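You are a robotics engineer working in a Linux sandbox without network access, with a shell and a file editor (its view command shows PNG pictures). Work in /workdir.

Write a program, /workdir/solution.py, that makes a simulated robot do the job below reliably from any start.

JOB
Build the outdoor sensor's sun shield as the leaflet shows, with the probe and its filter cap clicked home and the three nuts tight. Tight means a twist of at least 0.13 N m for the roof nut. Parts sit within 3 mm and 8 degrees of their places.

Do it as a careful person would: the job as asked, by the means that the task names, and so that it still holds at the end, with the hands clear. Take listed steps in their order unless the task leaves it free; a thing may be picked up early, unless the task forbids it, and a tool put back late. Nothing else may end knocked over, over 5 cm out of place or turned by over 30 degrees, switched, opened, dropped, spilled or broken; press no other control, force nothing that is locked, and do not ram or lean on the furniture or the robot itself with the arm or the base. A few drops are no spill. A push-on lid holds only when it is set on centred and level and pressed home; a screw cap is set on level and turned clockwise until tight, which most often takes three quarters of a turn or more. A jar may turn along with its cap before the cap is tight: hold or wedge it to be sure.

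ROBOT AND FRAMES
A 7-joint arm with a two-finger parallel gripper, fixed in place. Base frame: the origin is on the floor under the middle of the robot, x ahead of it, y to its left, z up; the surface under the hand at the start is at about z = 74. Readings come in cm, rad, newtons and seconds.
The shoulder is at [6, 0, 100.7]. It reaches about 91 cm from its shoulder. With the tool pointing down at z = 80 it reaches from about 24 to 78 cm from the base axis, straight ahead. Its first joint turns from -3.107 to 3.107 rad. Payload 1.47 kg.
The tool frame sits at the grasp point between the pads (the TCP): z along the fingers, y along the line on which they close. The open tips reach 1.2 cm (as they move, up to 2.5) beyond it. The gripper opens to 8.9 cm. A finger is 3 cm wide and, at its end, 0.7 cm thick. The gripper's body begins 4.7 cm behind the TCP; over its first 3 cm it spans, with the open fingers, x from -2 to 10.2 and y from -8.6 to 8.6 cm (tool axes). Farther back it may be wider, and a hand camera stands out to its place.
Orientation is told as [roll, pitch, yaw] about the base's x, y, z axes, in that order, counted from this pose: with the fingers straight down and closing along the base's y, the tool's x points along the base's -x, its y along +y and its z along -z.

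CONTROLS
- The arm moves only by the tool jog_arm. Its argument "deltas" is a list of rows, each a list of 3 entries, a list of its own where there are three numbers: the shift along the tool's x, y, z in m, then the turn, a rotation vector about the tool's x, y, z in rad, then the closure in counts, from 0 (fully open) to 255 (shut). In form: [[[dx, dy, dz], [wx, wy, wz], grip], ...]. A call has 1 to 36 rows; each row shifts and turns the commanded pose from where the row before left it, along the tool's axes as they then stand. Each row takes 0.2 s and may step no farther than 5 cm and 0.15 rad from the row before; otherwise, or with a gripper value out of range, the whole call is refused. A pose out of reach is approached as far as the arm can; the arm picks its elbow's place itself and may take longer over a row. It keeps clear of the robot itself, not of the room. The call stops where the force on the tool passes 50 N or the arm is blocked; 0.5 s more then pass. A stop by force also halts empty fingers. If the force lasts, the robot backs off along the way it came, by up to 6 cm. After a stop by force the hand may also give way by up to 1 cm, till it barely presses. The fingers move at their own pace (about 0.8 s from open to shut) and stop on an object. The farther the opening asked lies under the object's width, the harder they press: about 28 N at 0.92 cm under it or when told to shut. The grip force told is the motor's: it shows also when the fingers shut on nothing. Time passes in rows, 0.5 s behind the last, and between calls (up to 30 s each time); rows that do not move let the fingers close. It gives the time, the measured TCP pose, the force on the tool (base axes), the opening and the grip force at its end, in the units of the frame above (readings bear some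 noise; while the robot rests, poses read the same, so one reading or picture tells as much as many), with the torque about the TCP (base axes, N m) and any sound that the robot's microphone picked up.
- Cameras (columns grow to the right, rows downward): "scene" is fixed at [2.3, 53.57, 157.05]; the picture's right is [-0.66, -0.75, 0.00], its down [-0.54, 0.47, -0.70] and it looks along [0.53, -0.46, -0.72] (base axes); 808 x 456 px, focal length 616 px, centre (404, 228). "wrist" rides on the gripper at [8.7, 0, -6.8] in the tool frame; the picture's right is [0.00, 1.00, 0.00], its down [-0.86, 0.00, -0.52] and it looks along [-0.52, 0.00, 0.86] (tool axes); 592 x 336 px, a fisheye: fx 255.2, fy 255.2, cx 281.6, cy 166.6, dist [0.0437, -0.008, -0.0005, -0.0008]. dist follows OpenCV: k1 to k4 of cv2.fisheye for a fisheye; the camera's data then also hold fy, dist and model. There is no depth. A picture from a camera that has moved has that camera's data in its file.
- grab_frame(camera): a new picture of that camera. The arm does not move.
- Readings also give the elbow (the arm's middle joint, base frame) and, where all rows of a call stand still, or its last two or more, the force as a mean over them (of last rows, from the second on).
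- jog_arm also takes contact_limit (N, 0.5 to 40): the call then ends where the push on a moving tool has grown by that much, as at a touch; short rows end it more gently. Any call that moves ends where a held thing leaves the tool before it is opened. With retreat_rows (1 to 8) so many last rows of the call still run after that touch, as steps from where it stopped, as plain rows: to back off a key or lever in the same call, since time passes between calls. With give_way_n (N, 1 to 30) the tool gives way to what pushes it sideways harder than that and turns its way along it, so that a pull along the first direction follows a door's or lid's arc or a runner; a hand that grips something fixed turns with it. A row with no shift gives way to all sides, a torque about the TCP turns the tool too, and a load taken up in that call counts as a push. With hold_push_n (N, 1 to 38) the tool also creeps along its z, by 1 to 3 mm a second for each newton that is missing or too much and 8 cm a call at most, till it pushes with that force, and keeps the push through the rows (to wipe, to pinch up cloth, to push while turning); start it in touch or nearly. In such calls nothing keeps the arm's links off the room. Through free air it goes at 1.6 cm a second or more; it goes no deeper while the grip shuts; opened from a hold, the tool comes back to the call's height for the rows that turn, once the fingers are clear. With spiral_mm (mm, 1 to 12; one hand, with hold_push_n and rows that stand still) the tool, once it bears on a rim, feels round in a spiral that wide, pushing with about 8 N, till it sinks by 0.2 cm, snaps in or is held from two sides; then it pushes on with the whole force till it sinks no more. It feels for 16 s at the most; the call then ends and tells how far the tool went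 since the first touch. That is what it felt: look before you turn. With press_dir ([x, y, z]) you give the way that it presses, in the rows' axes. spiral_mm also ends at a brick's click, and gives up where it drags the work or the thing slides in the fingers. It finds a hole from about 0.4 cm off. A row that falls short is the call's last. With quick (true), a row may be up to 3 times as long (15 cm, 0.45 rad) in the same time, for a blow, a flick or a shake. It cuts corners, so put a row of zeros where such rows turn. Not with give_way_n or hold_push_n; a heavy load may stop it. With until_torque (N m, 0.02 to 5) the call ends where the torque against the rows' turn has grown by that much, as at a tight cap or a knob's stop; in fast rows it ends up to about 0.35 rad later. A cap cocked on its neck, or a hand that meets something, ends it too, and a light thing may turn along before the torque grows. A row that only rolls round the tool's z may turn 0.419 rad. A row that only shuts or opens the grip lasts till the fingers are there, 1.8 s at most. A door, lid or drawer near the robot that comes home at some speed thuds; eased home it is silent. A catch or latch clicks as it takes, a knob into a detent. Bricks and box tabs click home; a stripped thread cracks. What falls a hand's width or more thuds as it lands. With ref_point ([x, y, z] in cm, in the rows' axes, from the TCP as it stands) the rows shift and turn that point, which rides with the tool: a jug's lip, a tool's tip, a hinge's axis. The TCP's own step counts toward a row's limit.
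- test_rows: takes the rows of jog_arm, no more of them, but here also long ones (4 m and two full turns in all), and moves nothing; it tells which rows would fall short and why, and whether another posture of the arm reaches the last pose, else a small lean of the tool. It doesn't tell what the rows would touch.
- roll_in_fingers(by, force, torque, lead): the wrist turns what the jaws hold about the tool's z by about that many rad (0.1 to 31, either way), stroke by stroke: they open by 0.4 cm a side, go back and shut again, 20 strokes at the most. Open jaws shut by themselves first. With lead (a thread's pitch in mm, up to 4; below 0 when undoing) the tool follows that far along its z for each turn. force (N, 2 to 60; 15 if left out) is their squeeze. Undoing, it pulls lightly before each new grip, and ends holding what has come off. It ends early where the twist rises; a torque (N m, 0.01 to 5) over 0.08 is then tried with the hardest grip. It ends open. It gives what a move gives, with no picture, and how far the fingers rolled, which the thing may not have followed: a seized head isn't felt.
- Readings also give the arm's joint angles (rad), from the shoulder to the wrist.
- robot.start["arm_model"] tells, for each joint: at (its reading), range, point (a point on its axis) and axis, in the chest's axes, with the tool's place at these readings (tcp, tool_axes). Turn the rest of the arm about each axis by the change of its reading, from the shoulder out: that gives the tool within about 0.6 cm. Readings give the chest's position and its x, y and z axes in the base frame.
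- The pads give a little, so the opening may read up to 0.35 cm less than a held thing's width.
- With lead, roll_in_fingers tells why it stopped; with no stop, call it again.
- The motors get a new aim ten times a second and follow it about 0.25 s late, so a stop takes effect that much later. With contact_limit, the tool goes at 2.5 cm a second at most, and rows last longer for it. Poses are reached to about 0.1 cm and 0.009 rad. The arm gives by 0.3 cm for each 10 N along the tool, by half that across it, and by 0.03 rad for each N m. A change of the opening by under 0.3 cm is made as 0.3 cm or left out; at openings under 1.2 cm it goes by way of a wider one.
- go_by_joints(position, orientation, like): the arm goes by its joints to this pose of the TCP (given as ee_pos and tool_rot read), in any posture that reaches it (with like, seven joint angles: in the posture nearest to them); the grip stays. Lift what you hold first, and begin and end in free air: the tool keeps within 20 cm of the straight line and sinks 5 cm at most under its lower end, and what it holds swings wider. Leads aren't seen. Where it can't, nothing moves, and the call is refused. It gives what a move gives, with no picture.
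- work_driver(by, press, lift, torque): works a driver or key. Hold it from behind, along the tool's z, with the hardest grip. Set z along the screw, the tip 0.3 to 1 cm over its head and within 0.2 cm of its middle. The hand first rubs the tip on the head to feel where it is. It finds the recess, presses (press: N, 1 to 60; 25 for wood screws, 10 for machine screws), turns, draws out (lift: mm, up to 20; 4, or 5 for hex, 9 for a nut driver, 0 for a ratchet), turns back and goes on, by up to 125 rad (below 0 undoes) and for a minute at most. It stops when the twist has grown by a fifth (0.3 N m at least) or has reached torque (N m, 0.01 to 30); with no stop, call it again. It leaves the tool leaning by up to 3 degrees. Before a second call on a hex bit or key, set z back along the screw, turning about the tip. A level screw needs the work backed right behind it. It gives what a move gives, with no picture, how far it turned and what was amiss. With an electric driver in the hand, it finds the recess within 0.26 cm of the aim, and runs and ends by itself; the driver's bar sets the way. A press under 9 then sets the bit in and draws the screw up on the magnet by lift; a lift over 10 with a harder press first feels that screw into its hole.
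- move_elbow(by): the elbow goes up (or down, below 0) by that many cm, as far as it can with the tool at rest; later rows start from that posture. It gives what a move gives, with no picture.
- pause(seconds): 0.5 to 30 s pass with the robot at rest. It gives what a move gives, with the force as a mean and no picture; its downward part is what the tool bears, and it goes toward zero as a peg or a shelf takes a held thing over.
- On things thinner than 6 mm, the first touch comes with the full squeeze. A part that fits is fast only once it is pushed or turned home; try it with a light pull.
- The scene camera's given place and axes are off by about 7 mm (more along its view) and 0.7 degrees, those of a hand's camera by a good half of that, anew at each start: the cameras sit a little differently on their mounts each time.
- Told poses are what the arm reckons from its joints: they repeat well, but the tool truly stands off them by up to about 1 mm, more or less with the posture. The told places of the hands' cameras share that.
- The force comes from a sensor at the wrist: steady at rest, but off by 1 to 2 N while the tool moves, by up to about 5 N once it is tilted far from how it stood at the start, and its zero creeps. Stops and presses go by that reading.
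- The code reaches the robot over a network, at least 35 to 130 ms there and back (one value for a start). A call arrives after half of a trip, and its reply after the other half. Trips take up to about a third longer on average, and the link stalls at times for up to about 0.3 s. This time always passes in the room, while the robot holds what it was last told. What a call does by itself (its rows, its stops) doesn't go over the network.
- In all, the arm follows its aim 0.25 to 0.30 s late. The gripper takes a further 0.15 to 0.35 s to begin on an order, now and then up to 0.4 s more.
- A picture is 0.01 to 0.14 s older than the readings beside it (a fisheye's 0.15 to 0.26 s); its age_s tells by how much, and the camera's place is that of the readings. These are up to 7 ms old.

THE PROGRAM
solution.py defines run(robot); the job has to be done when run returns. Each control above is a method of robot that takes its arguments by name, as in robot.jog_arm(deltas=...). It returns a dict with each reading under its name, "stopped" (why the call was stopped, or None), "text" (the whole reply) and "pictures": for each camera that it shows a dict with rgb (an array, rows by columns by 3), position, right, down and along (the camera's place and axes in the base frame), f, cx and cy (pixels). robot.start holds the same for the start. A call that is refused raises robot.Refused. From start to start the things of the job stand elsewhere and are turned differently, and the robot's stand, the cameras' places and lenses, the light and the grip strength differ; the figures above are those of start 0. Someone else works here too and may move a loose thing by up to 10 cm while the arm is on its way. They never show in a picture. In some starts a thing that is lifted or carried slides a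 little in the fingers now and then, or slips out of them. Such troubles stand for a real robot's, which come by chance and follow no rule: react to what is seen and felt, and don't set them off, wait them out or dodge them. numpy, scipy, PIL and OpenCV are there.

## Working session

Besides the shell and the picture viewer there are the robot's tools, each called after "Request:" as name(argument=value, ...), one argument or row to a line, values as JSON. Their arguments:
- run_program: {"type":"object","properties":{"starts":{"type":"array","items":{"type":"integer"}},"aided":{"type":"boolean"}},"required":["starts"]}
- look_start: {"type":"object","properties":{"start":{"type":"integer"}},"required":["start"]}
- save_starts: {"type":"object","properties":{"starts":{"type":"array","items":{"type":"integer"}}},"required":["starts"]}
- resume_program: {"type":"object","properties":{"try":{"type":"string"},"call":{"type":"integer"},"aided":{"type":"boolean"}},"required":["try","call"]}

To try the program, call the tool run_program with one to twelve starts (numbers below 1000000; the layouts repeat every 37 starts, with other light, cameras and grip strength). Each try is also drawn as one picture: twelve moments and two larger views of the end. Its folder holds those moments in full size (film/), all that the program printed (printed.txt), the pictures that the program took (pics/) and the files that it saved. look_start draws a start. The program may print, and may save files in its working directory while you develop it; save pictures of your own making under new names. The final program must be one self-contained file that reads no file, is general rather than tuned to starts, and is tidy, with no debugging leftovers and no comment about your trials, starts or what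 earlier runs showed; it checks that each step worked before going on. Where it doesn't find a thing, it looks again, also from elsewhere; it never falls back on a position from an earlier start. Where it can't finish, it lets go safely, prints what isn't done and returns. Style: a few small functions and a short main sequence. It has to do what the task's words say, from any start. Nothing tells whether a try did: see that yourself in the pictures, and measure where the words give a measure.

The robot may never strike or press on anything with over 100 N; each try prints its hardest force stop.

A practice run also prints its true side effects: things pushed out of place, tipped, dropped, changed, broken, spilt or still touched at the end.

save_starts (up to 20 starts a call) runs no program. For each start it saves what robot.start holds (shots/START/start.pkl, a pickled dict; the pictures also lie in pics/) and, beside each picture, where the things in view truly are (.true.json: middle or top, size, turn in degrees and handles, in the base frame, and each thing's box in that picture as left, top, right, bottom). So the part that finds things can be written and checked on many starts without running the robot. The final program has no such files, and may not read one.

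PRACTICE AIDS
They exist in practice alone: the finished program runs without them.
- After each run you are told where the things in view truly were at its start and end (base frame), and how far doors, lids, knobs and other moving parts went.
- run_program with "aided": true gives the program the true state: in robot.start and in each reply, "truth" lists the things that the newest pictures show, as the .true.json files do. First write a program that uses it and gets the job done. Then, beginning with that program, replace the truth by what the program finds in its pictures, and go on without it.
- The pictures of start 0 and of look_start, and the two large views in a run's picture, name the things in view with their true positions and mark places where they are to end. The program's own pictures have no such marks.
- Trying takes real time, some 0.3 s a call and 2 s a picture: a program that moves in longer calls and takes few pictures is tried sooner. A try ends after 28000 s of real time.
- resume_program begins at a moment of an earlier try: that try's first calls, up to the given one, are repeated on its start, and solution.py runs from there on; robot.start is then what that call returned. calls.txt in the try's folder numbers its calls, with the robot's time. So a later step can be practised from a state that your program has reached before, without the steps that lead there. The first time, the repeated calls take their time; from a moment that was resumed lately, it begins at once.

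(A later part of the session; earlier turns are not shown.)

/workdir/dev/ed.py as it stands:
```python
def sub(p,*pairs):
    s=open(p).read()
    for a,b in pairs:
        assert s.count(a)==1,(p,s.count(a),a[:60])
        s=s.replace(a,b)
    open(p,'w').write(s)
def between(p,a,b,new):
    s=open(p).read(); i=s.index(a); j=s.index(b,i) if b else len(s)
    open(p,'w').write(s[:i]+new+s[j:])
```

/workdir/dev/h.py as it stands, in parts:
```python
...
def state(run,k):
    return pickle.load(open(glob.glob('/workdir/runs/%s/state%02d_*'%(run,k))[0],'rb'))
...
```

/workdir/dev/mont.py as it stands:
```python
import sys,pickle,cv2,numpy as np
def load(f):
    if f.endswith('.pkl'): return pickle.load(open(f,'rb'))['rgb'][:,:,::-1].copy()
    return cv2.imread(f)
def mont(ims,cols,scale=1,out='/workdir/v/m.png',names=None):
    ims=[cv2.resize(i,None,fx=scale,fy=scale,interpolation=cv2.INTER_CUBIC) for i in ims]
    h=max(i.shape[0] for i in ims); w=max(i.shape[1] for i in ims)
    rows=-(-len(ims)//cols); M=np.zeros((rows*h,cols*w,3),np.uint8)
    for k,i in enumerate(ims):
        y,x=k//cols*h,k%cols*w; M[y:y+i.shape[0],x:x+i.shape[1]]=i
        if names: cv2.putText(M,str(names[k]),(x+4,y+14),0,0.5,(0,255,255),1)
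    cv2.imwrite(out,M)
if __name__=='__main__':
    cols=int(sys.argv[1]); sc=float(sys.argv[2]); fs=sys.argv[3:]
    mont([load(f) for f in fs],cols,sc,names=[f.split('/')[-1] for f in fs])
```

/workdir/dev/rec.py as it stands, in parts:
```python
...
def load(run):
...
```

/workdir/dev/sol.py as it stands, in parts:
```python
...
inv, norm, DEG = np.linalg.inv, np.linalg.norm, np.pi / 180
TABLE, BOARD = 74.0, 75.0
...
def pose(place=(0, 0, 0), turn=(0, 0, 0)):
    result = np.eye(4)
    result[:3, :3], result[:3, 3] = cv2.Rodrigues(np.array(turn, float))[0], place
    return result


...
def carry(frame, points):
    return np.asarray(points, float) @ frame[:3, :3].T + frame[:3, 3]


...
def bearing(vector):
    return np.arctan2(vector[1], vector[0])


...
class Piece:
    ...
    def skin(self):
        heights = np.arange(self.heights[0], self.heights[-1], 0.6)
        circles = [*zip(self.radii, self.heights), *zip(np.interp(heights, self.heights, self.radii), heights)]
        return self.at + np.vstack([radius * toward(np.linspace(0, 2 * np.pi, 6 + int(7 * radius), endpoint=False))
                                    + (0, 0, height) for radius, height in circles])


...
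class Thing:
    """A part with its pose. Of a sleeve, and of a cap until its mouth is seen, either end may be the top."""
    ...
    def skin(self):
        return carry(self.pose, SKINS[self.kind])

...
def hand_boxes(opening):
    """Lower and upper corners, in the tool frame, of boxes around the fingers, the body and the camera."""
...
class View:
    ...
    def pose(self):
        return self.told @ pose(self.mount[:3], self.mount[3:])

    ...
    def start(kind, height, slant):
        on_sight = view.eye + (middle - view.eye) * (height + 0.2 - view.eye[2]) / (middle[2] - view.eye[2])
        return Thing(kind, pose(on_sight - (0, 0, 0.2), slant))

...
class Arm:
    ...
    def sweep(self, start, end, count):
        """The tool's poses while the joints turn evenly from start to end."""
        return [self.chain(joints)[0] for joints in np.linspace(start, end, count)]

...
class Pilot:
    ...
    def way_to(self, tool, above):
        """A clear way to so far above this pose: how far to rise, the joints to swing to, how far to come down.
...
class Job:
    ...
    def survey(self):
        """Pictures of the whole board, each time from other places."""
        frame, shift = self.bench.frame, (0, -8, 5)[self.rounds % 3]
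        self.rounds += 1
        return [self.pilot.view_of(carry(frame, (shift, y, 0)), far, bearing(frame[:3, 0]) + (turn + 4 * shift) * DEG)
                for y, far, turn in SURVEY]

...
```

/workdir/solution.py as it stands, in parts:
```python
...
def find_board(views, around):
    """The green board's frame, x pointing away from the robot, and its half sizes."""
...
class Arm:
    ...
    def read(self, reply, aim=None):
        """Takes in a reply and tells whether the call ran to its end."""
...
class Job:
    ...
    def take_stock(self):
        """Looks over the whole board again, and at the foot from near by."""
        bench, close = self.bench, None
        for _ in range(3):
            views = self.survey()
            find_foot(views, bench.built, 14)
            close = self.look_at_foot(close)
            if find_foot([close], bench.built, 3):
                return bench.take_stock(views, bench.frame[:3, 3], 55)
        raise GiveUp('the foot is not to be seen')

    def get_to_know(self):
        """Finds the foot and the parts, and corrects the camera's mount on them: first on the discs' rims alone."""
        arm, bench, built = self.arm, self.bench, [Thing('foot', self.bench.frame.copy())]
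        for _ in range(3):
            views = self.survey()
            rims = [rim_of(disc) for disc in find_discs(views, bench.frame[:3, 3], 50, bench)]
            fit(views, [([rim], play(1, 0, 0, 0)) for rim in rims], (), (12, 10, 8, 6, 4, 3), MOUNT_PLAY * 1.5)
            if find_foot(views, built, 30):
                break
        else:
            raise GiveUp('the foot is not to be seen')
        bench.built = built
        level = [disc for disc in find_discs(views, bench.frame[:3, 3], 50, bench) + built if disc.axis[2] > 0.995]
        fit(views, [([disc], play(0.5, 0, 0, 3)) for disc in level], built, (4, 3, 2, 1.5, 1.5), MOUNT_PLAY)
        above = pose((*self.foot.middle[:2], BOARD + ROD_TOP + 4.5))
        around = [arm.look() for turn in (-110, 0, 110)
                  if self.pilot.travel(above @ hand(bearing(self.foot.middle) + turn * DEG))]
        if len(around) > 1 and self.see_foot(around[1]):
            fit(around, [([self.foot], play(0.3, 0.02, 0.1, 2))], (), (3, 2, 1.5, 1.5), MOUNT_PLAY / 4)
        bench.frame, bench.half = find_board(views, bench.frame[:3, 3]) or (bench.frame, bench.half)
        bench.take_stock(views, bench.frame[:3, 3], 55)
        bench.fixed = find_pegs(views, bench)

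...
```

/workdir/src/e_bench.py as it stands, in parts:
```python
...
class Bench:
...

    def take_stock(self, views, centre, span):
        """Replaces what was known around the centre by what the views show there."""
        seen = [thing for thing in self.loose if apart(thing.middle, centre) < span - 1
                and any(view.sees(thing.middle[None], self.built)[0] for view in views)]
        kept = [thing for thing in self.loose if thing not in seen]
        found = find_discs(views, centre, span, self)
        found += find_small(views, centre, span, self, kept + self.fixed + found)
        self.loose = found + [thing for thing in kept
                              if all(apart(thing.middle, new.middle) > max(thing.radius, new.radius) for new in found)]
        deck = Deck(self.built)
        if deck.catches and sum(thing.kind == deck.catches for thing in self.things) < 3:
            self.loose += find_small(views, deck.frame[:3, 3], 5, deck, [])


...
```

```bash
cd /workdir && cat > dev/t71.py <<'EOF'
"""Job.__init__ and the first survey's ways on saved starts"""
from h import *
import json
np.set_printoptions(precision=1)
class R:
    class Refused(Exception): pass
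    def __init__(s,st): s.start=st
    def grab_frame(s,camera): return s.start
for s in sorted(int(p.split('/')[-1]) for p in glob.glob('/workdir/shots/*') if int(p.split('/')[-1])>36)[int(sys.argv[1])::2]:
    st=pickle.load(open('/workdir/shots/%d/start.pkl'%s,'rb')); d=json.load(open('/workdir/shots/%d/pics/000_scene.true.json'%(s%37))); d=d if isinstance(d,list) else d['things']
    f=[t for t in d if t['name']=='shield foot'][0]; F=pose((*f['centre'][:2],BOARD),(0,0,(f['yaw']+90)*DEG))
    try: job=Job(R(st))
    except GiveUp as e: print(s,e); continue
    e=inv(F)@job.bench.frame; arm=job.arm; out=[]
    def travel(tool,above=0,detour=True):
        w=job.pilot.way_to(tool,0); out.append('-' if w is None else '%d/%d'%(w[0],w[2]))
        if w is None: return False
        rods=Thing('foot',F).skin(); g=9e9
        for T in arm.sweep(arm.joints,w[1],20):
            L=carry(inv(T),rods)[:,None]; B=hand_boxes(8.89); g=min(g,norm(np.maximum(np.maximum(B[:,0]-L,L-B[:,1]),0),axis=-1).min())
        out[-1]+=':%.0f'%g; arm.joints=w[1]; arm.aim=arm.pose=tool; return True
    job.pilot.travel=travel; arm.look=lambda:None; job.survey()
    print(s,st['ee_pos'],'board off',e[:2,3]-(6,0),'%.1f'%(bearing(e[:3,0])/DEG),job.bench.half,*out,flush=True)
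EOF
(python3 dev/t71.py 0 > /tmp/a.txt 2>&1 &); python3 dev/t71.py 1 > /tmp/b.txt 2>&1; sleep 8; cat /tmp/a.txt /tmp/b.txt
```

```text
37 [45.52, -8.29, 105.1] board off [-0.2 -0.6] 0.0 [15.9 39.3] 0/0:15 0/0:13 0/0:7 0/0:7 0/0:8
39 [38.66, -20.21, 108.67] board off [ 0.3 -0.2] 0.0 [16.3 39.2] 0/0:15 0/0:14 0/0:8 0/0:7 0/0:8
44 [46.04, -4.72, 102.14] board off [ 1.5 -0.1] 0.0 [17.3 40.5] 0/0:14 0/0:12 0/0:8 0/0:6 0/0:6
46 [45.46, -20.1, 103.95] board off [-0.1 -1.2] 0.0 [15.8 39.1] 0/0:14 0/0:14 0/0:7 0/0:7 0/0:9
55 [41.38, -33.74, 106.91] board off [-0.3 -0.8] 0.0 [15.7 39.3] 0/0:14 0/0:14 0/0:7 0/0:7 0/0:8
68 [34.28, -35.69, 103.11] board off [1.4 0.5] 0.0 [16.9 40. ] 0/0:13 0/0:13 0/0:9 0/0:8 0/0:8
200 [38.06, 9.24, 110.3] board off [0.1 0.1] -0.4 [15.8 39.1] 0/0:15 0/0:14 0/0:8 0/0:7 0/0:8
202 [37.9, 9.88, 110.31] board off [ 1.4 -0.3] 0.0 [16.1 39.9] 0/0:14 0/0:12 0/0:8 0/0:8 0/0:9
204 [47.25, -0.94, 101.2] board off [ 0.2 -0.1] 0.0 [15.8 39.7] 0/0:13 0/0:12 0/0:8 0/0:6 0/0:7
206 [41.14, 9.18, 109.53] board off [ 0.3 -0.7] 0.0 [15.9 39.7] 0/0:13 0/0:13 0/0:8 0/0:7 0/0:8
208 [40.55, -29.94, 108.43] board off [-0.1 -1.7] 0.0 [15.9 38. ] 0/0:15 0/0:12 0/0:7 0/0:7 0/0:9
210 [42.11, 25.96, 103.91] board off [0.1 9.7] -0.2 [16.2 29.9] 0/0:19 0/0:19 0/0:16 0/0:6 0/0:6
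212 [45.2, 9.97, 103.77] board off [-0.4 -0.1] 0.0 [15.8 39.6] 0/0:13 0/0:12 0/0:8 0/0:6 0/0:7
214 [45.42, 8.72, 103.31] board off [-0. -0.] 0.0 [16.3 39.7] 0/0:13 0/0:12 0/0:8 0/0:7 0/0:8
216 [41.25, 33.84, 105.37] board off [-0.1  8.9] 0.0 [15.4 31.2] 0/0:14 0/0:14 0/0:15 0/0:6 0/0:6
218 [38.52, -25.67, 108.79] board off [ 0.2 -0.6] 0.1 [16.1 41.2] 0/0:13 0/0:12 0/0:8 0/0:7 0/0:7
220 [43.47, 11.76, 101.59] board off [ 0.4 -0.5] 0.0 [16.3 40.4] 0/0:15 0/0:14 0/0:8 0/0:7 0/0:8
222 [40.98, -17.03, 104.29] board off [ 1.  -0.2] 0.0 [16.  39.5] 0/0:13 0/0:13 0/0:8 0/0:8 0/0:8
224 [38.48, 30.98, 101.18] board off [0.2 7.2] 0.0 [16.  32.4] 0/0:14 0/0:13 0/0:13 0/0:6 0/0:6
226 [39.14, -1.29, 109.77] board off [0.8 1.1] -0.2 [16.2 41.3] 0/0:13 0/0:13 0/0:9 0/0:7 0/0:8
228 [42.15, -10.74, 105.02] board off [-0.5 -0.4] 0.3 [15.7 39.3] 0/0:13 0/0:12 0/0:8 0/0:7 0/0:8
230 [46.49, -20.75, 108.22] board off [-0.1 -0.3] 0.4 [15.8 39.6] 0/0:15 0/0:15 0/0:8 0/0:7 0/0:8
232 [43.42, -7.92, 100.41] board off [0.  0.1] 0.2 [15.9 39.3] 0/0:12 0/0:14 0/0:8 0/0:7 0/0:8
234 [30.03, 27.78, 103.11] board off [-0.8  5.6] 0.3 [15.5 34.2] 0/0:13 0/0:13 0/0:12 0/0:6 0/0:6
236 [40.97, 34.26, 103.03] board off [-0.6  1.1] -0.6 [15.8 38.7] 0/0:13 0/0:12 0/0:8 0/0:7 0/0:7
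238 [42.33, -24.82, 108.21] board off [-1.2 -0.7] -0.9 [16.3 39.6] 0/0:13 0/0:12 0/0:7 0/0:7 0/0:8
38 [37.47, 38.03, 108.77] board off [0.3 7.8] -0.3 [15.7 31.8] 0/0:14 0/0:14 0/0:14 0/0:6 0/0:6
40 [38.34, 37.16, 107.56] board off [0.7 7.9] 0.0 [16.3 31.9] 0/0:14 0/0:14 0/0:14 0/0:6 0/0:6
45 [37.36, -34.13, 109.07] board off [0.1 0.1] 0.0 [15.7 39.1] 0/0:15 0/0:14 0/0:8 0/0:7 0/0:8
47 [43.04, -1.38, 99.83] board off [0.4 0.3] 0.4 [16.  39.8] 0/0:13 0/0:15 0/0:8 0/0:7 0/0:8
65 [44.85, 11.54, 100.6] board off [0.1 0.2] 0.2 [16.  40.1] 0/0:13 0/0:12 0/0:8 0/0:7 0/0:8
73 [34.18, 34.29, 103.87] board off [-0.1  6.6] 0.0 [16.1 33.5] 0/0:13 0/0:13 0/0:13 0/0:6 0/0:6
201 [3.45, -45.33, 102.28] board off [-0.9 -2. ] 1.2 [16.  38.4] 0/0:13 0/0:12 0/0:7 0/0:7 0/0:8
203 [34.27, 13.21, 102.06] board off [0.3 0. ] -0.3 [16.2 40. ] 0/0:15 0/0:14 0/0:8 0/0:7 0/0:8
205 [39.52, 12.37, 105.04] board off [0.1 1.8] 0.0 [16.  40.3] 0/0:14 0/0:13 0/0:9 0/0:7 0/0:7
207 [40.77, 21.93, 107.02] board off [0.4 0.2] -0.2 [16.  39.4] 0/0:13 0/0:12 0/0:8 0/0:7 0/0:8
209 [39.35, -24.37, 108.32] board off [ 0.9 -0.3] 0.0 [16.7 39.5] 0/0:13 0/0:13 0/0:8 0/0:8 0/0:8
211 [45.77, -15.46, 99.95] board off [-0.1  0.1] 0.0 [15.7 39.2] 0/0:11 0/0:14 0/0:8 0/0:7 0/0:8
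213 [34.81, -19.08, 110.11] board off [ 0.8 -0.3] 0.4 [15.8 39.9] 0/0:13 0/0:12 0/0:8 0/0:7 0/0:8
215 [39.65, -7.63, 108.67] board off [-0.  -0.3] 0.6 [15.8 39.3] 0/0:13 0/0:12 0/0:8 0/0:7 0/0:8
217 [40.96, -30.43, 102.2] board off [ 0.7 -0.3] 0.0 [16.4 39.4] 0/0:13 0/0:13 0/0:8 0/0:7 0/0:8
219 [40.79, -11.13, 106.0] board off [-0.6  0.1] 0.0 [15.6 39.3] 0/0:15 0/0:15 0/0:8 0/0:7 0/0:8
221 [37.97, -31.97, 108.27] board off [ 0.6 -0.4] -0.4 [16.1 39.7] 0/0:13 0/0:12 0/0:8 0/0:7 0/0:8
223 [45.99, 3.1, 102.15] board off [0.2 0.1] 0.0 [16.6 40. ] 0/0:12 0/0:13 0/0:8 0/0:7 0/0:8
225 [34.04, 36.33, 105.06] board off [-0.3  7.2] 0.5 [15.5 32.1] 0/0:14 0/0:13 0/0:13 0/0:6 0/0:6
227 [42.42, -32.45, 106.86] board off [-0.3 -1.6] -0.5 [16.3 38.3] 0/0:13 0/0:12 0/0:7 0/0:7 0/0:9
229 [43.63, -15.46, 102.42] board off [0.2 0.9] 0.0 [15.7 38.5] 0/0:13 0/0:12 0/0:8 0/0:6 0/0:6
231 [44.85, -29.01, 99.36] board off [-0.6 -1.2] 0.2 [15.5 38.5] 0/0:12 0/0:14 0/0:7 0/0:7 0/0:9
233 [48.04, -23.36, 99.94] board off [ 1.2 -0.8] 0.4 [16.9 39.5] 0/0:12 0/0:12 0/0:8 0/0:7 0/0:9
235 [41.63, 20.23, 104.7] board off [0.5 2. ] 0.0 [16.  37.9] 0/0:16 0/0:14 0/0:9 0/0:7 0/0:7
237 [46.09, -4.45, 106.68] board off [ 0.5 -0.5] 0.0 [15.9 39.8] 0/0:15 0/0:14 0/0:8 0/0:7 0/0:8
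239 [46.73, 25.85, 99.63] board off [-0.1  7.5] 0.0 [16.3 32.9] 0/0:18 0/0:18 0/0:14 0/0:6 0/0:6
```

```bash
cd /workdir && python3 - <<'EOF'
import sys; sys.path.insert(0,'dev')
from ed import sub
sub('src/g_job.py',("""            views = self.survey()
            rims =""","""            views = self.survey()
            bench.see_board(views)
            rims ="""),("""        bench.frame, bench.half = find_board(views, bench.frame[:3, 3]) or (bench.frame, bench.half)
""","""        bench.see_board(views)
"""))
sub('src/e_bench.py',("""    def take_stock(self, views""","""    def see_board(self, views):
        self.frame, self.half = find_board(views, self.frame[:3, 3]) or (self.frame, self.half)

    def take_stock(self, views"""))
EOF
cat > dev/t72.py <<'EOF'
from h import *
np.set_printoptions(precision=1)
for f in sorted(glob.glob('/workdir/data/surv_0*.pkl')):
    run=os.path.basename(f)[5:-4]; n,step,cur=pickle.load(open(f,'rb'))[0]; V=[v for v,_ in cur]
    for v in V: v.rgb=np.float32(v.rgb); v.mount=np.zeros(6)
    j=state(run,0)[0]; fr,h=find_board(V,j.bench.frame[:3,3]); print(run,(inv(j.bench.frame)@fr)[:2,3],h,j.bench.half)
EOF
python3 dev/t72.py; mkdir -p /tmp/sh && mv shots/2[0-3][0-9] /tmp/sh/ && ls shots | wc -l
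python3 dev/mk.py logged "{'minutes':205,'plan':{3:['verify@'],28:['verify@'],1:['quick','lay_beside'],2:['quick','lay_beside'],8:['quick','lay_beside'],0:['quick','deck@9','deck@10','deck@13','deck@15','midway@0'],7:['quick','deck@9','deck@11','deck@13','deck@14','midway@1'],9:['quick','deck@10','deck@11','deck@14','deck@15','beside@4'],10:['quick','beside@0','beside@1','midway@3','beside@8','beside@9','beside@13'],18:['quick','midway@2','beside@5','beside@10','beside@12','beside@14','midway@15']}}"; python3 -c "
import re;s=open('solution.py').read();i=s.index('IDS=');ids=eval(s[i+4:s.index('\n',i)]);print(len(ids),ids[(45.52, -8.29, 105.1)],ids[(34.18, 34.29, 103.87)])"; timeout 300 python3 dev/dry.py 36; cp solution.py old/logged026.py
```

```text
021_start13 [-0.4  0.6] [15.4 39.2] [15.7 39.5]
021_start14 [-0.1 -0.3] [15.9 39.5] [15.7 39.6]
021_start15 [-0.1  0.3] [16.1 39.9] [15.8 39.6]
021_start16 [-0.   0.1] [15.7 39.4] [15.7 39.6]
021_start17 [-0.2 -0.8] [16.5 40.6] [15.6 39.3]
021_start20 [-0.1 -0.6] [16.  39.5] [15.8 39.5]
021_start22 [ 0.  -0.3] [15.9 39.3] [15.7 39.4]
021_start26 [-0.1  0. ] [16.  39.7] [15.7 39.5]
021_start27 [0.  0.1] [15.6 39.4] [15.7 39.6]
021_start29 [-0.  -0.3] [15.6 39.2] [15.6 39.5]
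021_start33 [-0.2  0.2] [15.7 39.2] [15.7 39.5]
021_start35 [-0.   0.3] [15.8 39.4] [15.8 39.8]
49
run 26 169 lines, longest 83356
49 0 36
36 403 0 35s put[270.   0.] put[ 0. 15.] (no nut)
```

Request:
run_program(
  starts=[37,38,39,40,44,45,46,47,55,65,68,73],
  aided=true,
)

```text
start 37: the program ran to its end; ended at 337 s after 115 calls; force stops 0; side effects: none; picture: runs/029_start37/film.png
truly, at the start (base frame, cm): shield foot middle [57.0, 0.0, 82.9], turned -90.0 degrees; louvre ring middle [54.0, 20.0, 76.2], turned -76.0 degrees; louvre ring middle [54.0, 33.7, 76.2], turned -122.0 degrees; louvre ring middle [67.5, 20.0, 76.2], turned -49.0 degrees; louvre ring middle [54.0, -20.0, 76.2], turned -99.0 degrees; louvre ring middle [54.0, -33.7, 76.2], turned -63.0 degrees; louvre ring middle [67.5, 33.7, 76.2], turned -138.0 degrees; shut louvre middle [76.1, -35.3, 76.2], turned 9.0 degrees; roof sleeve middle [50.5, 10.0, 75.9], turned -90.0 degrees; roof sleeve middle [47.7, 5.6, 75.9], turned 23.0 degrees; roof sleeve middle [45.3, 10.0, 74.6], turned 89.0 degrees; shield roof middle [67.5, -20.0, 76.2], turned -107.0 degrees; sensor probe middle [67.0, -10.0, 78.3], turned -90.0 degrees; filter cap middle [71.2, -4.3, 75.8], turned -62.0 degrees; roof nut middle [50.5, -10.0, 76.1], turned -90.0 degrees; roof nut middle [55.5, -10.0, 76.1], turned -90.0 degrees
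truly, at the end (base frame, cm): shield foot middle [57.0, 0.0, 82.9], turned -90.0 degrees; louvre ring middle [54.0, 20.0, 76.2], turned -76.0 degrees; louvre ring middle [54.0, 33.7, 76.2], turned -122.0 degrees; louvre ring middle [67.5, 20.0, 76.2], turned -49.0 degrees; louvre ring middle [54.0, -20.0, 76.2], turned -99.0 degrees; louvre ring middle [54.0, -33.7, 76.2], turned -63.0 degrees; louvre ring middle [67.5, 33.7, 76.2], turned -138.0 degrees; shut louvre middle [76.1, -35.3, 76.2], turned 9.0 degrees; roof sleeve middle [50.5, 10.0, 75.9], turned -90.0 degrees; roof sleeve middle [47.7, 5.6, 75.9], turned 23.0 degrees; roof sleeve middle [45.3, 10.0, 74.6], turned 89.0 degrees; shield roof middle [67.5, -20.0, 76.2], turned -107.0 degrees; sensor probe middle [64.5, -7.3, 78.1], turned -104.0 degrees; filter cap middle [71.2, -4.3, 75.8], turned -62.0 degrees; roof nut middle [50.5, -10.0, 76.1], turned -90.0 degrees; roof nut middle [55.5, -10.0, 76.1], turned -90.0 degrees
sol.GiveUp: no probe is to be seen

start 38: the program ran to its end; ended at 1723 s after 949 calls; force stops 0; side effects: none; picture: runs/029_start38/film.png
truly, at the start (base frame, cm): shield foot middle [55.7, -4.1, 82.9], turned -90.0 degrees; louvre ring middle [52.7, 15.9, 76.2], turned -76.0 degrees; louvre ring middle [52.7, 29.6, 76.2], turned -122.0 degrees; louvre ring middle [66.2, 15.9, 76.2], turned -49.0 degrees; louvre ring middle [52.7, -24.1, 76.2], turned -99.0 degrees; louvre ring middle [52.7, -37.8, 76.2], turned -63.0 degrees; louvre ring middle [66.2, 29.6, 76.2], turned -138.0 degrees; shut louvre middle [66.2, -37.8, 76.2], turned -70.0 degrees; roof sleeve middle [49.2, 5.9, 75.9], turned -90.0 degrees; roof sleeve middle [54.2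, 5.9, 75.9], turned -90.0 degrees; roof sleeve middle [59.2, 5.9, 75.9], turned -90.0 degrees; shield roof middle [66.2, -24.1, 76.2], turned -107.0 degrees; sensor probe middle [65.7, -14.1, 78.3], turned -90.0 degrees; filter cap middle [68.0, -2.8, 75.8], turned -5.0 degrees; roof nut middle [49.2, -14.1, 76.1], turned -90.0 degrees; roof nut middle [54.2, -14.1, 76.1], turned -90.0 degrees
truly, at the end (base frame, cm): shield foot middle [55.6, -4.2, 82.9], turned -90.0 degrees; louvre ring middle [55.6, -4.1, 78.0], turned 150.0 degrees; louvre ring middle [55.6, -4.1, 82.8], turned 150.0 degrees; louvre ring middle [55.5, -4.2, 81.2], turned -90.0 degrees; louvre ring middle [55.6, -4.1, 79.6], turned -90.0 degrees; louvre ring middle [55.7, -4.2, 84.4], turned -90.0 degrees; louvre ring middle [55.7, -4.2, 86.0], turned 150.0 degrees; shut louvre middle [55.6, -4.1, 87.6], turned -89.0 degrees; shield roof middle [55.6, -4.1, 90.2], turned -90.0 degrees; roof nut middle [54.0, -1.4, 91.7], turned 121.0 degrees; roof nut middle [54.0, -7.0, 91.7], turned -42.0 degrees; roof nut middle [58.8, -4.2, 91.7], turned -171.0 degrees; sun shield board middle [61.6, -4.1, 75.1], turned -90.0 degrees; sun shield leaflet middle [89.5, -4.0, 87.3], turned -91.0 degrees
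ring: it is not where it was; looking again
done 1723.1

start 39: the program ran to its end; ended at 1840 s after 994 calls; force stops 0; side effects: none; picture: runs/029_start39/film.png
truly, at the start (base frame, cm): shield foot middle [57.0, -10.0, 82.9], turned -90.0 degrees; louvre ring middle [54.0, 10.0, 76.2], turned -76.0 degrees; louvre ring middle [54.0, 23.7, 76.2], turned -122.0 degrees; louvre ring middle [67.5, 10.0, 76.2], turned -49.0 degrees; louvre ring middle [54.0, -30.0, 76.2], turned -99.0 degrees; louvre ring middle [54.0, -43.7, 76.2], turned -63.0 degrees; louvre ring middle [67.5, 23.7, 76.2], turned -138.0 degrees; shut louvre middle [67.5, -43.7, 76.2], turned -70.0 degrees; roof sleeve middle [50.5, 0.0, 75.9], turned -90.0 degrees; roof sleeve middle [55.5, 0.0, 75.9], turned -90.0 degrees; roof sleeve middle [60.5, 0.0, 75.9], turned -90.0 degrees; shield roof middle [67.5, -30.0, 76.2], turned -107.0 degrees; sensor probe middle [67.0, -20.0, 78.3], turned -90.0 degrees; filter cap middle [70.6, -14.6, 75.8], turned 2.0 degrees; roof nut middle [46.2, -20.3, 75.1], turned 177.0 degrees; roof nut middle [55.5, -20.0, 76.1], turned -90.0 degrees
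truly, at the end (base frame, cm): shield foot middle [57.2, -10.2, 82.9], turned -90.0 degrees; louvre ring middle [57.2, -10.2, 78.0], turned -88.0 degrees; louvre ring middle [57.1, -10.2, 82.8], turned 150.0 degrees; louvre ring middle [57.1, -10.2, 81.2], turned -90.0 degrees; louvre ring middle [57.1, -10.2, 79.6], turned -90.0 degrees; louvre ring middle [57.2, -10.2, 84.4], turned -90.0 degrees; louvre ring middle [57.1, -10.2, 86.0], turned 151.0 degrees; shut louvre middle [57.2, -10.1, 87.6], turned 149.0 degrees; shield roof middle [57.1, -10.1, 90.2], turned -90.0 degrees; roof nut middle [60.4, -10.1, 91.7], turned 46.0 degrees; roof nut middle [55.5, -13.0, 91.7], turned -76.0 degrees; roof nut middle [55.5, -7.3, 91.7], turned 127.0 degrees; sun shield board middle [63.0, -10.0, 75.1], turned -90.0 degrees; sun shield leaflet middle [90.0, -10.0, 87.3], turned -90.0 degrees
roof: it slipped out of the fingers; looking again
nut: the fingers met something; looking again
nut: the fingers met something; looking again
done 1839.5

start 40: the program ran to its end; ended at 1450 s after 657 calls; force stops 0; side effects: none; picture: runs/029_start40/film.png
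truly, at the start (base frame, cm): shield foot middle [57.0, -5.0, 82.9], turned -90.0 degrees; louvre ring middle [54.0, 15.0, 76.2], turned -76.0 degrees; louvre ring middle [54.0, 28.7, 76.2], turned -122.0 degrees; louvre ring middle [67.5, 15.0, 76.2], turned -49.0 degrees; louvre ring middle [54.0, -25.0, 76.2], turned -99.0 degrees; louvre ring middle [54.0, -38.7, 76.2], turned -63.0 degrees; louvre ring middle [67.5, 28.7, 76.2], turned -138.0 degrees; shut louvre middle [67.5, -38.7, 76.2], turned -70.0 degrees; roof sleeve middle [45.2, 3.5, 74.6], turned 115.0 degrees; roof sleeve middle [55.5, 5.0, 75.9], turned -90.0 degrees; roof sleeve middle [60.5, 5.0, 75.9], turned -90.0 degrees; shield roof middle [67.5, -25.0, 76.2], turned -107.0 degrees; sensor probe middle [67.0, -15.0, 78.3], turned -90.0 degrees; filter cap middle [73.8, 2.3, 75.8], turned 164.0 degrees; roof nut middle [46.1, -15.1, 75.1], turned -114.0 degrees; roof nut middle [55.5, -15.0, 76.1], turned -90.0 degrees
truly, at the end (base frame, cm): shield roof middle [57.0, -5.1, 90.2], turned -91.0 degrees; roof nut middle [55.4, -7.8, 91.3], turned 1.0 degrees; roof nut middle [60.3, -5.0, 91.3], turned 20.0 degrees; roof nut middle [55.4, -2.1, 91.3], turned -83.0 degrees; sun shield board middle [63.0, -5.0, 75.1], turned -90.0 degrees; sun shield leaflet middle [90.0, -5.0, 87.3], turned -90.0 degrees
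done 1450.4

start 44: the program ran to its end; ended at 431 s after 170 calls; force stops 0; side effects: none; picture: runs/029_start44/film.png
truly, at the start (base frame, cm): shield foot middle [61.0, -19.5, 82.9], turned -90.0 degrees; louvre ring middle [58.1, 0.5, 76.2], turned -76.0 degrees; louvre ring middle [58.1, 14.2, 76.2], turned -122.0 degrees; louvre ring middle [71.6, 0.5, 76.2], turned -49.0 degrees; louvre ring middle [58.0, -39.5, 76.2], turned -99.0 degrees; louvre ring middle [58.0, -53.2, 76.2], turned -63.0 degrees; louvre ring middle [71.6, 14.2, 76.2], turned -138.0 degrees; shut louvre middle [71.5, -53.2, 76.2], turned -70.0 degrees; roof sleeve middle [51.4, -13.9, 75.9], turned 13.0 degrees; roof sleeve middle [59.6, -9.5, 75.9], turned -90.0 degrees; roof sleeve middle [64.6, -9.5, 75.9], turned -90.0 degrees; shield roof middle [71.5, -39.5, 76.2], turned -107.0 degrees; sensor probe middle [71.0, -29.5, 78.3], turned -90.0 degrees; filter cap middle [81.4, -21.2, 75.8], turned -9.0 degrees; roof nut middle [54.5, -29.5, 76.1], turned -90.0 degrees; roof nut middle [59.5, -29.5, 76.1], turned -90.0 degrees
truly, at the end (base frame, cm): 
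sol.GiveUp: no cap is to be seen

start 45: the program ran to its end; ended at 1648 s after 928 calls; force stops 0; side effects: none; picture: runs/029_start45/film.png
truly, at the start (base frame, cm): shield foot middle [56.8, -11.3, 82.9], turned -90.0 degrees; louvre ring middle [53.7, 8.7, 76.2], turned -76.0 degrees; louvre ring middle [53.6, 22.4, 76.2], turned -122.0 degrees; louvre ring middle [67.2, 8.7, 76.2], turned -49.0 degrees; louvre ring middle [53.9, -31.3, 76.2], turned -99.0 degrees; louvre ring middle [54.0, -45.0, 76.2], turned -63.0 degrees; louvre ring middle [67.1, 22.4, 76.2], turned -138.0 degrees; shut louvre middle [67.5, -45.0, 76.2], turned -70.0 degrees; roof sleeve middle [46.0, -1.5, 74.9], turned 123.0 degrees; roof sleeve middle [55.2, -1.3, 75.9], turned -90.0 degrees; roof sleeve middle [76.8, 15.9, 75.9], turned 158.0 degrees; shield roof middle [67.4, -31.3, 76.2], turned -107.0 degrees; sensor probe middle [66.8, -21.3, 78.3], turned -90.0 degrees; filter cap middle [71.1, -17.6, 75.8], turned -13.0 degrees; roof nut middle [50.3, -21.4, 76.1], turned -90.0 degrees; roof nut middle [55.3, -21.3, 76.1], turned -90.0 degrees
truly, at the end (base frame, cm): shield foot middle [56.6, -11.4, 82.9], turned -88.0 degrees; louvre ring middle [56.7, -11.4, 79.6], turned -88.0 degrees; louvre ring middle [56.7, -11.5, 82.8], turned 152.0 degrees; louvre ring middle [56.7, -11.4, 81.2], turned -88.0 degrees; louvre ring middle [56.7, -11.5, 78.0], turned -88.0 degrees; louvre ring middle [56.7, -11.5, 84.4], turned -88.0 degrees; louvre ring middle [56.7, -11.5, 86.0], turned 152.0 degrees; shut louvre middle [56.7, -11.5, 87.6], turned 152.0 degrees; shield roof middle [56.7, -11.5, 90.2], turned -88.0 degrees; roof nut middle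 [59.9, -11.3, 91.7], turned -133.0 degrees; roof nut middle [55.1, -14.3, 91.7], turned 177.0 degrees; roof nut middle [54.9, -8.7, 91.7], turned 130.0 degrees; sun shield board middle [62.8, -11.3, 75.1], turned -90.0 degrees; sun shield leaflet middle [90.0, -10.0, 87.3], turned -90.0 degrees
nut: the hand does not get over it; looking again
done 1648.4

start 46: the program ran to its end; ended at 1535 s after 863 calls; force stops 5, the hardest at 65 N; side effects: shield roof is still touched; shield nut1 is still touched; picture: runs/029_start46/film.png
truly, at the start (base frame, cm): shield foot middle [57.0, -10.0, 82.9], turned -90.0 degrees; louvre ring middle [54.0, 10.0, 76.2], turned -76.0 degrees; louvre ring middle [54.0, 23.7, 76.2], turned -122.0 degrees; louvre ring middle [67.5, 10.0, 76.2], turned -49.0 degrees; louvre ring middle [54.0, -30.0, 76.2], turned -99.0 degrees; louvre ring middle [54.0, -43.7, 76.2], turned -63.0 degrees; louvre ring middle [74.8, 25.7, 76.2], turned 83.0 degrees; shut louvre middle [67.5, -43.7, 76.2], turned -70.0 degrees; roof sleeve middle [50.5, 0.0, 75.9], turned -90.0 degrees; roof sleeve middle [55.5, 0.0, 75.9], turned -90.0 degrees; roof sleeve middle [60.5, 0.0, 75.9], turned -90.0 degrees; shield roof middle [67.5, -30.0, 76.2], turned -107.0 degrees; sensor probe middle [67.0, -20.0, 78.3], turned -90.0 degrees; filter cap middle [67.0, 0.0, 76.1], turned -90.0 degrees; roof nut middle [46.1, -7.2, 75.1], turned 156.0 degrees; roof nut middle [55.5, -20.0, 76.1], turned -90.0 degrees
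truly, at the end (base frame, cm): 
sleeve: the fingers cannot get at it; looking again
nut: it slipped out of the fingers; looking again
nut: the foot is not where it was; looking again
sol.GiveUp: there is no place to put the nut down

start 47: the program ran to its end; ended at 1435 s after 797 calls; force stops 0; side effects: shield roof is still touched; shield nut1 is still touched; picture: runs/029_start47/film.png
truly, at the start (base frame, cm): shield foot middle [57.0, -10.0, 82.9], turned -90.0 degrees; louvre ring middle [54.0, 10.0, 76.2], turned -76.0 degrees; louvre ring middle [54.0, 23.7, 76.2], turned -122.0 degrees; louvre ring middle [67.5, 10.0, 76.2], turned -49.0 degrees; louvre ring middle [54.0, -30.0, 76.2], turned -99.0 degrees; louvre ring middle [54.0, -43.7, 76.2], turned -63.0 degrees; louvre ring middle [67.5, 23.7, 76.2], turned -138.0 degrees; shut louvre middle [67.5, -43.7, 76.2], turned -70.0 degrees; roof sleeve middle [50.5, 0.0, 75.9], turned -90.0 degrees; roof sleeve middle [55.5, 0.0, 75.9], turned -90.0 degrees; roof sleeve middle [60.5, 0.0, 75.9], turned -90.0 degrees; shield roof middle [67.5, -30.0, 76.2], turned -107.0 degrees; sensor probe middle [67.0, -20.0, 78.3], turned -90.0 degrees; filter cap middle [65.0, -15.4, 75.8], turned -93.0 degrees; roof nut middle [46.1, -18.2, 75.1], turned -2.0 degrees; roof nut middle [55.5, -20.0, 76.1], turned -90.0 degrees
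truly, at the end (base frame, cm): shield foot middle [57.0, -10.0, 82.9], turned -90.0 degrees; louvre ring middle [57.0, -9.9, 78.0], turned -90.0 degrees; louvre ring middle [57.0, -10.1, 82.8], turned 150.0 degrees; louvre ring middle [57.0, -10.0, 81.2], turned -91.0 degrees; louvre ring middle [56.9, -10.0, 79.6], turned -90.0 degrees; louvre ring middle [57.0, -10.1, 84.4], turned -90.0 degrees; louvre ring middle [57.1, -9.9, 86.0], turned 150.0 degrees; shield roof middle [57.0, -9.6, 91.6], turned -90.0 degrees; roof nut middle [46.1, -18.2, 75.1], turned -2.0 degrees; roof nut middle [59.5, -17.5, 80.1], turned -80.0 degrees; roof nut middle [62.2, -20.9, 76.1], turned -109.0 degrees; sun shield board middle [63.0, -10.0, 75.1], turned -90.0 degrees; sun shield leaflet middle [90.0, -10.0, 87.3], turned -90.0 degrees
sol.GiveUp: there is no place to put the nut down

start 55: the program ran to its end; ended at 329 s after 118 calls; force stops 0; side effects: none; picture: runs/029_start55/film.png
truly, at the start (base frame, cm): shield foot middle [57.0, -10.0, 82.9], turned -90.0 degrees; louvre ring middle [54.0, 10.0, 76.2], turned -76.0 degrees; louvre ring middle [54.0, 23.7, 76.2], turned -122.0 degrees; louvre ring middle [67.5, 10.0, 76.2], turned -49.0 degrees; louvre ring middle [54.0, -30.0, 76.2], turned -99.0 degrees; louvre ring middle [54.0, -43.7, 76.2], turned -63.0 degrees; louvre ring middle [67.5, 23.7, 76.2], turned -138.0 degrees; shut louvre middle [67.5, -43.7, 76.2], turned -70.0 degrees; roof sleeve middle [47.6, -5.2, 75.9], turned 91.0 degrees; roof sleeve middle [55.5, 0.0, 75.9], turned -90.0 degrees; roof sleeve middle [60.5, 0.0, 75.9], turned -90.0 degrees; shield roof middle [67.5, -30.0, 76.2], turned -107.0 degrees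; sensor probe middle [67.0, -20.0, 78.3], turned -90.0 degrees; filter cap middle [71.0, -10.9, 75.8], turned -95.0 degrees; roof nut middle [46.2, 1.0, 75.1], turned -178.0 degrees; roof nut middle [55.5, -20.0, 76.1], turned -90.0 degrees
truly, at the end (base frame, cm): shield foot middle [57.0, -10.0, 82.9], turned -90.0 degrees; louvre ring middle [54.0, 10.0, 76.2], turned -76.0 degrees; louvre ring middle [54.0, 23.7, 76.2], turned -122.0 degrees; louvre ring middle [67.5, 10.0, 76.2], turned -49.0 degrees; louvre ring middle [54.0, -30.0, 76.2], turned -99.0 degrees; louvre ring middle [54.0, -43.7, 76.2], turned -63.0 degrees; louvre ring middle [67.5, 23.7, 76.2], turned -138.0 degrees; shut louvre middle [67.5, -43.7, 76.2], turned -70.0 degrees; roof sleeve middle [47.6, -5.2, 75.9], turned 91.0 degrees; roof sleeve middle [55.5, 0.0, 75.9], turned -90.0 degrees; roof sleeve middle [60.5, 0.0, 75.9], turned -90.0 degrees; shield roof middle [67.5, -30.0, 76.2], turned -107.0 degrees; sensor probe middle [52.8, -11.2, 77.5], turned -85.0 degrees; filter cap middle [71.0, -10.9, 75.8], turned -95.0 degrees; roof nut middle [46.2, 1.0, 75.1], turned -178.0 degrees; roof nut middle [55.5, -20.0, 76.1], turned -90.0 degrees
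probe: it slipped out of the fingers; looking again
sol.GiveUp: no probe is to be seen

start 65: the program ran to its end; ended at 1639 s after 758 calls; force stops 0; side effects: none; picture: runs/029_start65/film.png
truly, at the start (base frame, cm): shield foot middle [61.4, -6.2, 82.9], turned -91.0 degrees; louvre ring middle [58.7, 13.8, 76.2], turned -77.0 degrees; louvre ring middle [58.9, 27.5, 76.2], turned -123.0 degrees; louvre ring middle [72.2, 13.6, 76.2], turned -50.0 degrees; louvre ring middle [58.1, -26.2, 76.2], turned -100.0 degrees; louvre ring middle [58.0, -39.9, 76.2], turned -64.0 degrees; louvre ring middle [72.3, 27.3, 76.2], turned -139.0 degrees; shut louvre middle [79.1, -42.6, 76.2], turned 179.0 degrees; roof sleeve middle [55.0, 3.9, 75.9], turned -91.0 degrees; roof sleeve middle [60.0, 3.8, 75.9], turned -91.0 degrees; roof sleeve middle [65.0, 3.7, 75.9], turned -91.0 degrees; shield roof middle [71.6, -26.4, 76.2], turned -108.0 degrees; sensor probe middle [71.3, -16.3, 78.3], turned -91.0 degrees; filter cap middle [76.1, -3.0, 75.8], turned 155.0 degrees; roof nut middle [54.8, -16.1, 76.1], turned -91.0 degrees; roof nut middle [49.6, 4.3, 75.0], turned 70.0 degrees
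truly, at the end (base frame, cm): shield foot middle [61.3, -6.3, 82.9], turned -91.0 degrees; shield roof middle [61.3, -6.3, 90.2], turned -90.0 degrees; roof nut middle [59.7, -3.5, 91.3], turned -15.0 degrees; roof nut middle [59.6, -9.1, 91.3], turned -79.0 degrees; roof nut middle [64.5, -6.3, 91.3], turned -22.0 degrees; sun shield board middle [67.4, -6.3, 75.1], turned -91.0 degrees; sun shield leaflet middle [95.0, -5.0, 87.3], turned -90.0 degrees
ring: the fingers did not close on it; looking again
done 1639.0

start 68: the program ran to its end; ended at 2283 s after 936 calls; force stops 0; side effects: none; picture: runs/029_start68/film.png
truly, at the start (base frame, cm): shield foot middle [57.0, -10.0, 82.9], turned -90.0 degrees; louvre ring middle [54.0, 10.0, 76.2], turned -76.0 degrees; louvre ring middle [54.0, 23.7, 76.2], turned -122.0 degrees; louvre ring middle [67.5, 10.0, 76.2], turned -49.0 degrees; louvre ring middle [54.0, -30.0, 76.2], turned -99.0 degrees; louvre ring middle [54.0, -43.7, 76.2], turned -63.0 degrees; louvre ring middle [67.5, 23.7, 76.2], turned -138.0 degrees; shut louvre middle [67.5, -43.7, 76.2], turned -70.0 degrees; roof sleeve middle [50.5, 0.0, 75.9], turned -90.0 degrees; roof sleeve middle [55.5, 0.0, 75.9], turned -90.0 degrees; roof sleeve middle [60.5, 0.0, 75.9], turned -90.0 degrees; shield roof middle [67.5, -30.0, 76.2], turned -107.0 degrees; sensor probe middle [67.0, -20.0, 78.3], turned -90.0 degrees; filter cap middle [69.3, -15.8, 75.8], turned -136.0 degrees; roof nut middle [50.5, -20.0, 76.1], turned -90.0 degrees; roof nut middle [55.5, -20.0, 76.1], turned -90.0 degrees
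truly, at the end (base frame, cm): shield foot middle [56.9, -9.9, 82.9], turned -90.0 degrees; louvre ring middle [57.0, -9.8, 79.6], turned 150.0 degrees; louvre ring middle [57.0, -9.8, 82.8], turned 150.0 degrees; louvre ring middle [56.9, -9.8, 81.2], turned -90.0 degrees; louvre ring middle [56.9, -9.9, 78.0], turned -90.0 degrees; louvre ring middle [56.9, -9.9, 84.4], turned -90.0 degrees; louvre ring middle [57.0, -9.9, 86.0], turned 151.0 degrees; shield roof middle [56.9, -9.9, 90.2], turned -90.0 degrees; roof nut middle [55.3, -7.1, 91.3], turned -4.0 degrees; roof nut middle [60.2, -9.9, 91.3], turned 8.0 degrees; roof nut middle [55.3, -12.7, 91.3], turned -163.0 degrees; sun shield board middle [63.0, -10.0, 75.1], turned -90.0 degrees; sun shield leaflet middle [90.0, -10.0, 87.3], turned -90.0 degrees
nut: it slipped out of the fingers; looking again
nut: the fingers did not close on it; looking again
nut: the fingers met something; looking again
nut: the fingers met something; looking again
nut: the fingers met something; looking again
nut: the fingers met something; looking again
nut: the fingers met something; looking again
nut: the fingers met something; looking again
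nut: the fingers met something; looking again
nut: the fingers did not close on it; looking again
done 2283.4

start 73: the program ran to its end; ended at 204 s after 88 calls; force stops 0; side effects: shield filter is still touched; picture: runs/029_start73/film.png
truly, at the start (base frame, cm): shield foot middle [62.0, -5.0, 82.9], turned -90.0 degrees; louvre ring middle [59.0, 15.0, 76.2], turned -76.0 degrees; louvre ring middle [59.0, 28.7, 76.2], turned -122.0 degrees; louvre ring middle [72.5, 15.0, 76.2], turned -49.0 degrees; louvre ring middle [59.0, -25.0, 76.2], turned -99.0 degrees; louvre ring middle [59.0, -38.7, 76.2], turned -63.0 degrees; louvre ring middle [72.5, 28.7, 76.2], turned -138.0 degrees; shut louvre middle [72.5, -38.7, 76.2], turned -70.0 degrees; roof sleeve middle [55.5, 5.0, 75.9], turned -90.0 degrees; roof sleeve middle [51.2, -5.8, 74.9], turned -116.0 degrees; roof sleeve middle [65.5, 5.0, 75.9], turned -90.0 degrees; shield roof middle [72.5, -25.0, 76.2], turned -107.0 degrees; sensor probe middle [72.0, -15.0, 78.3], turned -90.0 degrees; filter cap middle [77.7, -15.3, 75.8], turned -95.0 degrees; roof nut middle [55.5, -15.0, 76.1], turned -90.0 degrees; roof nut middle [60.5, -15.0, 76.1], turned -90.0 degrees
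truly, at the end (base frame, cm): shield foot middle [62.0, -5.0, 82.9], turned -90.0 degrees; louvre ring middle [59.0, 15.0, 76.2], turned -76.0 degrees; louvre ring middle [59.0, 28.7, 76.2], turned -122.0 degrees; louvre ring middle [72.5, 15.0, 76.2], turned -49.0 degrees; louvre ring middle [59.0, -25.0, 76.2], turned -99.0 degrees; louvre ring middle [59.0, -38.7, 76.2], turned -63.0 degrees; louvre ring middle [72.5, 28.7, 76.2], turned -138.0 degrees; shut louvre middle [72.5, -38.7, 76.2], turned -70.0 degrees; roof sleeve middle [51.2, -5.8, 74.9], turned -116.0 degrees; shield roof middle [72.5, -25.0, 76.2], turned -107.0 degrees; sensor probe middle [62.0, -5.0, 80.1], turned -90.0 degrees; filter cap middle [77.5, -15.4, 79.8], turned 178.0 degrees; roof nut middle [55.5, -15.0, 76.1], turned -90.0 degrees; roof nut middle [60.5, -15.0, 76.1], turned -90.0 degrees; roof nut middle [65.5, -15.0, 76.1], turned -90.0 degrees; sun shield board middle [68.0, -5.0, 75.1], turned -90.0 degrees
sol.GiveUp: there is no place to put the cap down
```

```bash
cd /workdir; ls runs | tail -14 | tr '\n' ' '; cp old/sol026.py old/sol029.py; for s in 37 44 55 73 40 65; do echo "== $s"; grep -E '!!|Error|GiveUp|thud|crack|leant|   X' runs/029_start$s/log.txt | cut -c1-330; done
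```

```text
025_start8 025_start9 029_start37 029_start38 029_start39 029_start40 029_start44 029_start45 029_start46 029_start47 029_start55 029_start65 029_start68 029_start73 == 37
   X slip probe [62.47 -7.44 90.81] from axis 10.5
#41 jog follow<grip t116 133314 [62.46, -7.44, 90.8] F [0.8, 2.8, -0.2] w 2.56  {'heard': 'thud'}
   X sees []
sol.GiveUp: no probe is to be seen
== 44
   X slip cap [ 76.54 -20.84  96.63] from axis 15.3
#97 jog follow<grip t210 134054 [76.56, -20.83, 96.68] F [0.2, 0.1, 0.4] w 2.81  {'heard': 'thud'}
   X sees []
sol.GiveUp: no cap is to be seen
== 55
   !! probe: it slipped out of the fingers; looking again
sol.GiveUp: no probe is to be seen
== 73
sol.GiveUp: there is no place to put the cap down
== 40
   X built
   X verify 2.07 [(0.005, 0.11), (0.017, 0.15)]
   X verify 2.07 [(0.003, 0.14), (0.015, 0.13), (0.029, 0.13), (0.042, 0.16)]
   X verify 2.07 [(0.006, 0.22)]
== 65
   !! ring: the fingers did not close on it; looking again
   X built
   X verify 2.08 [(0.005, 0.1), (0.017, 0.22)]
   X verify 2.08 [(0.002, 0.2)]
   X verify 2.05 [(0.011, 0.19)]
```

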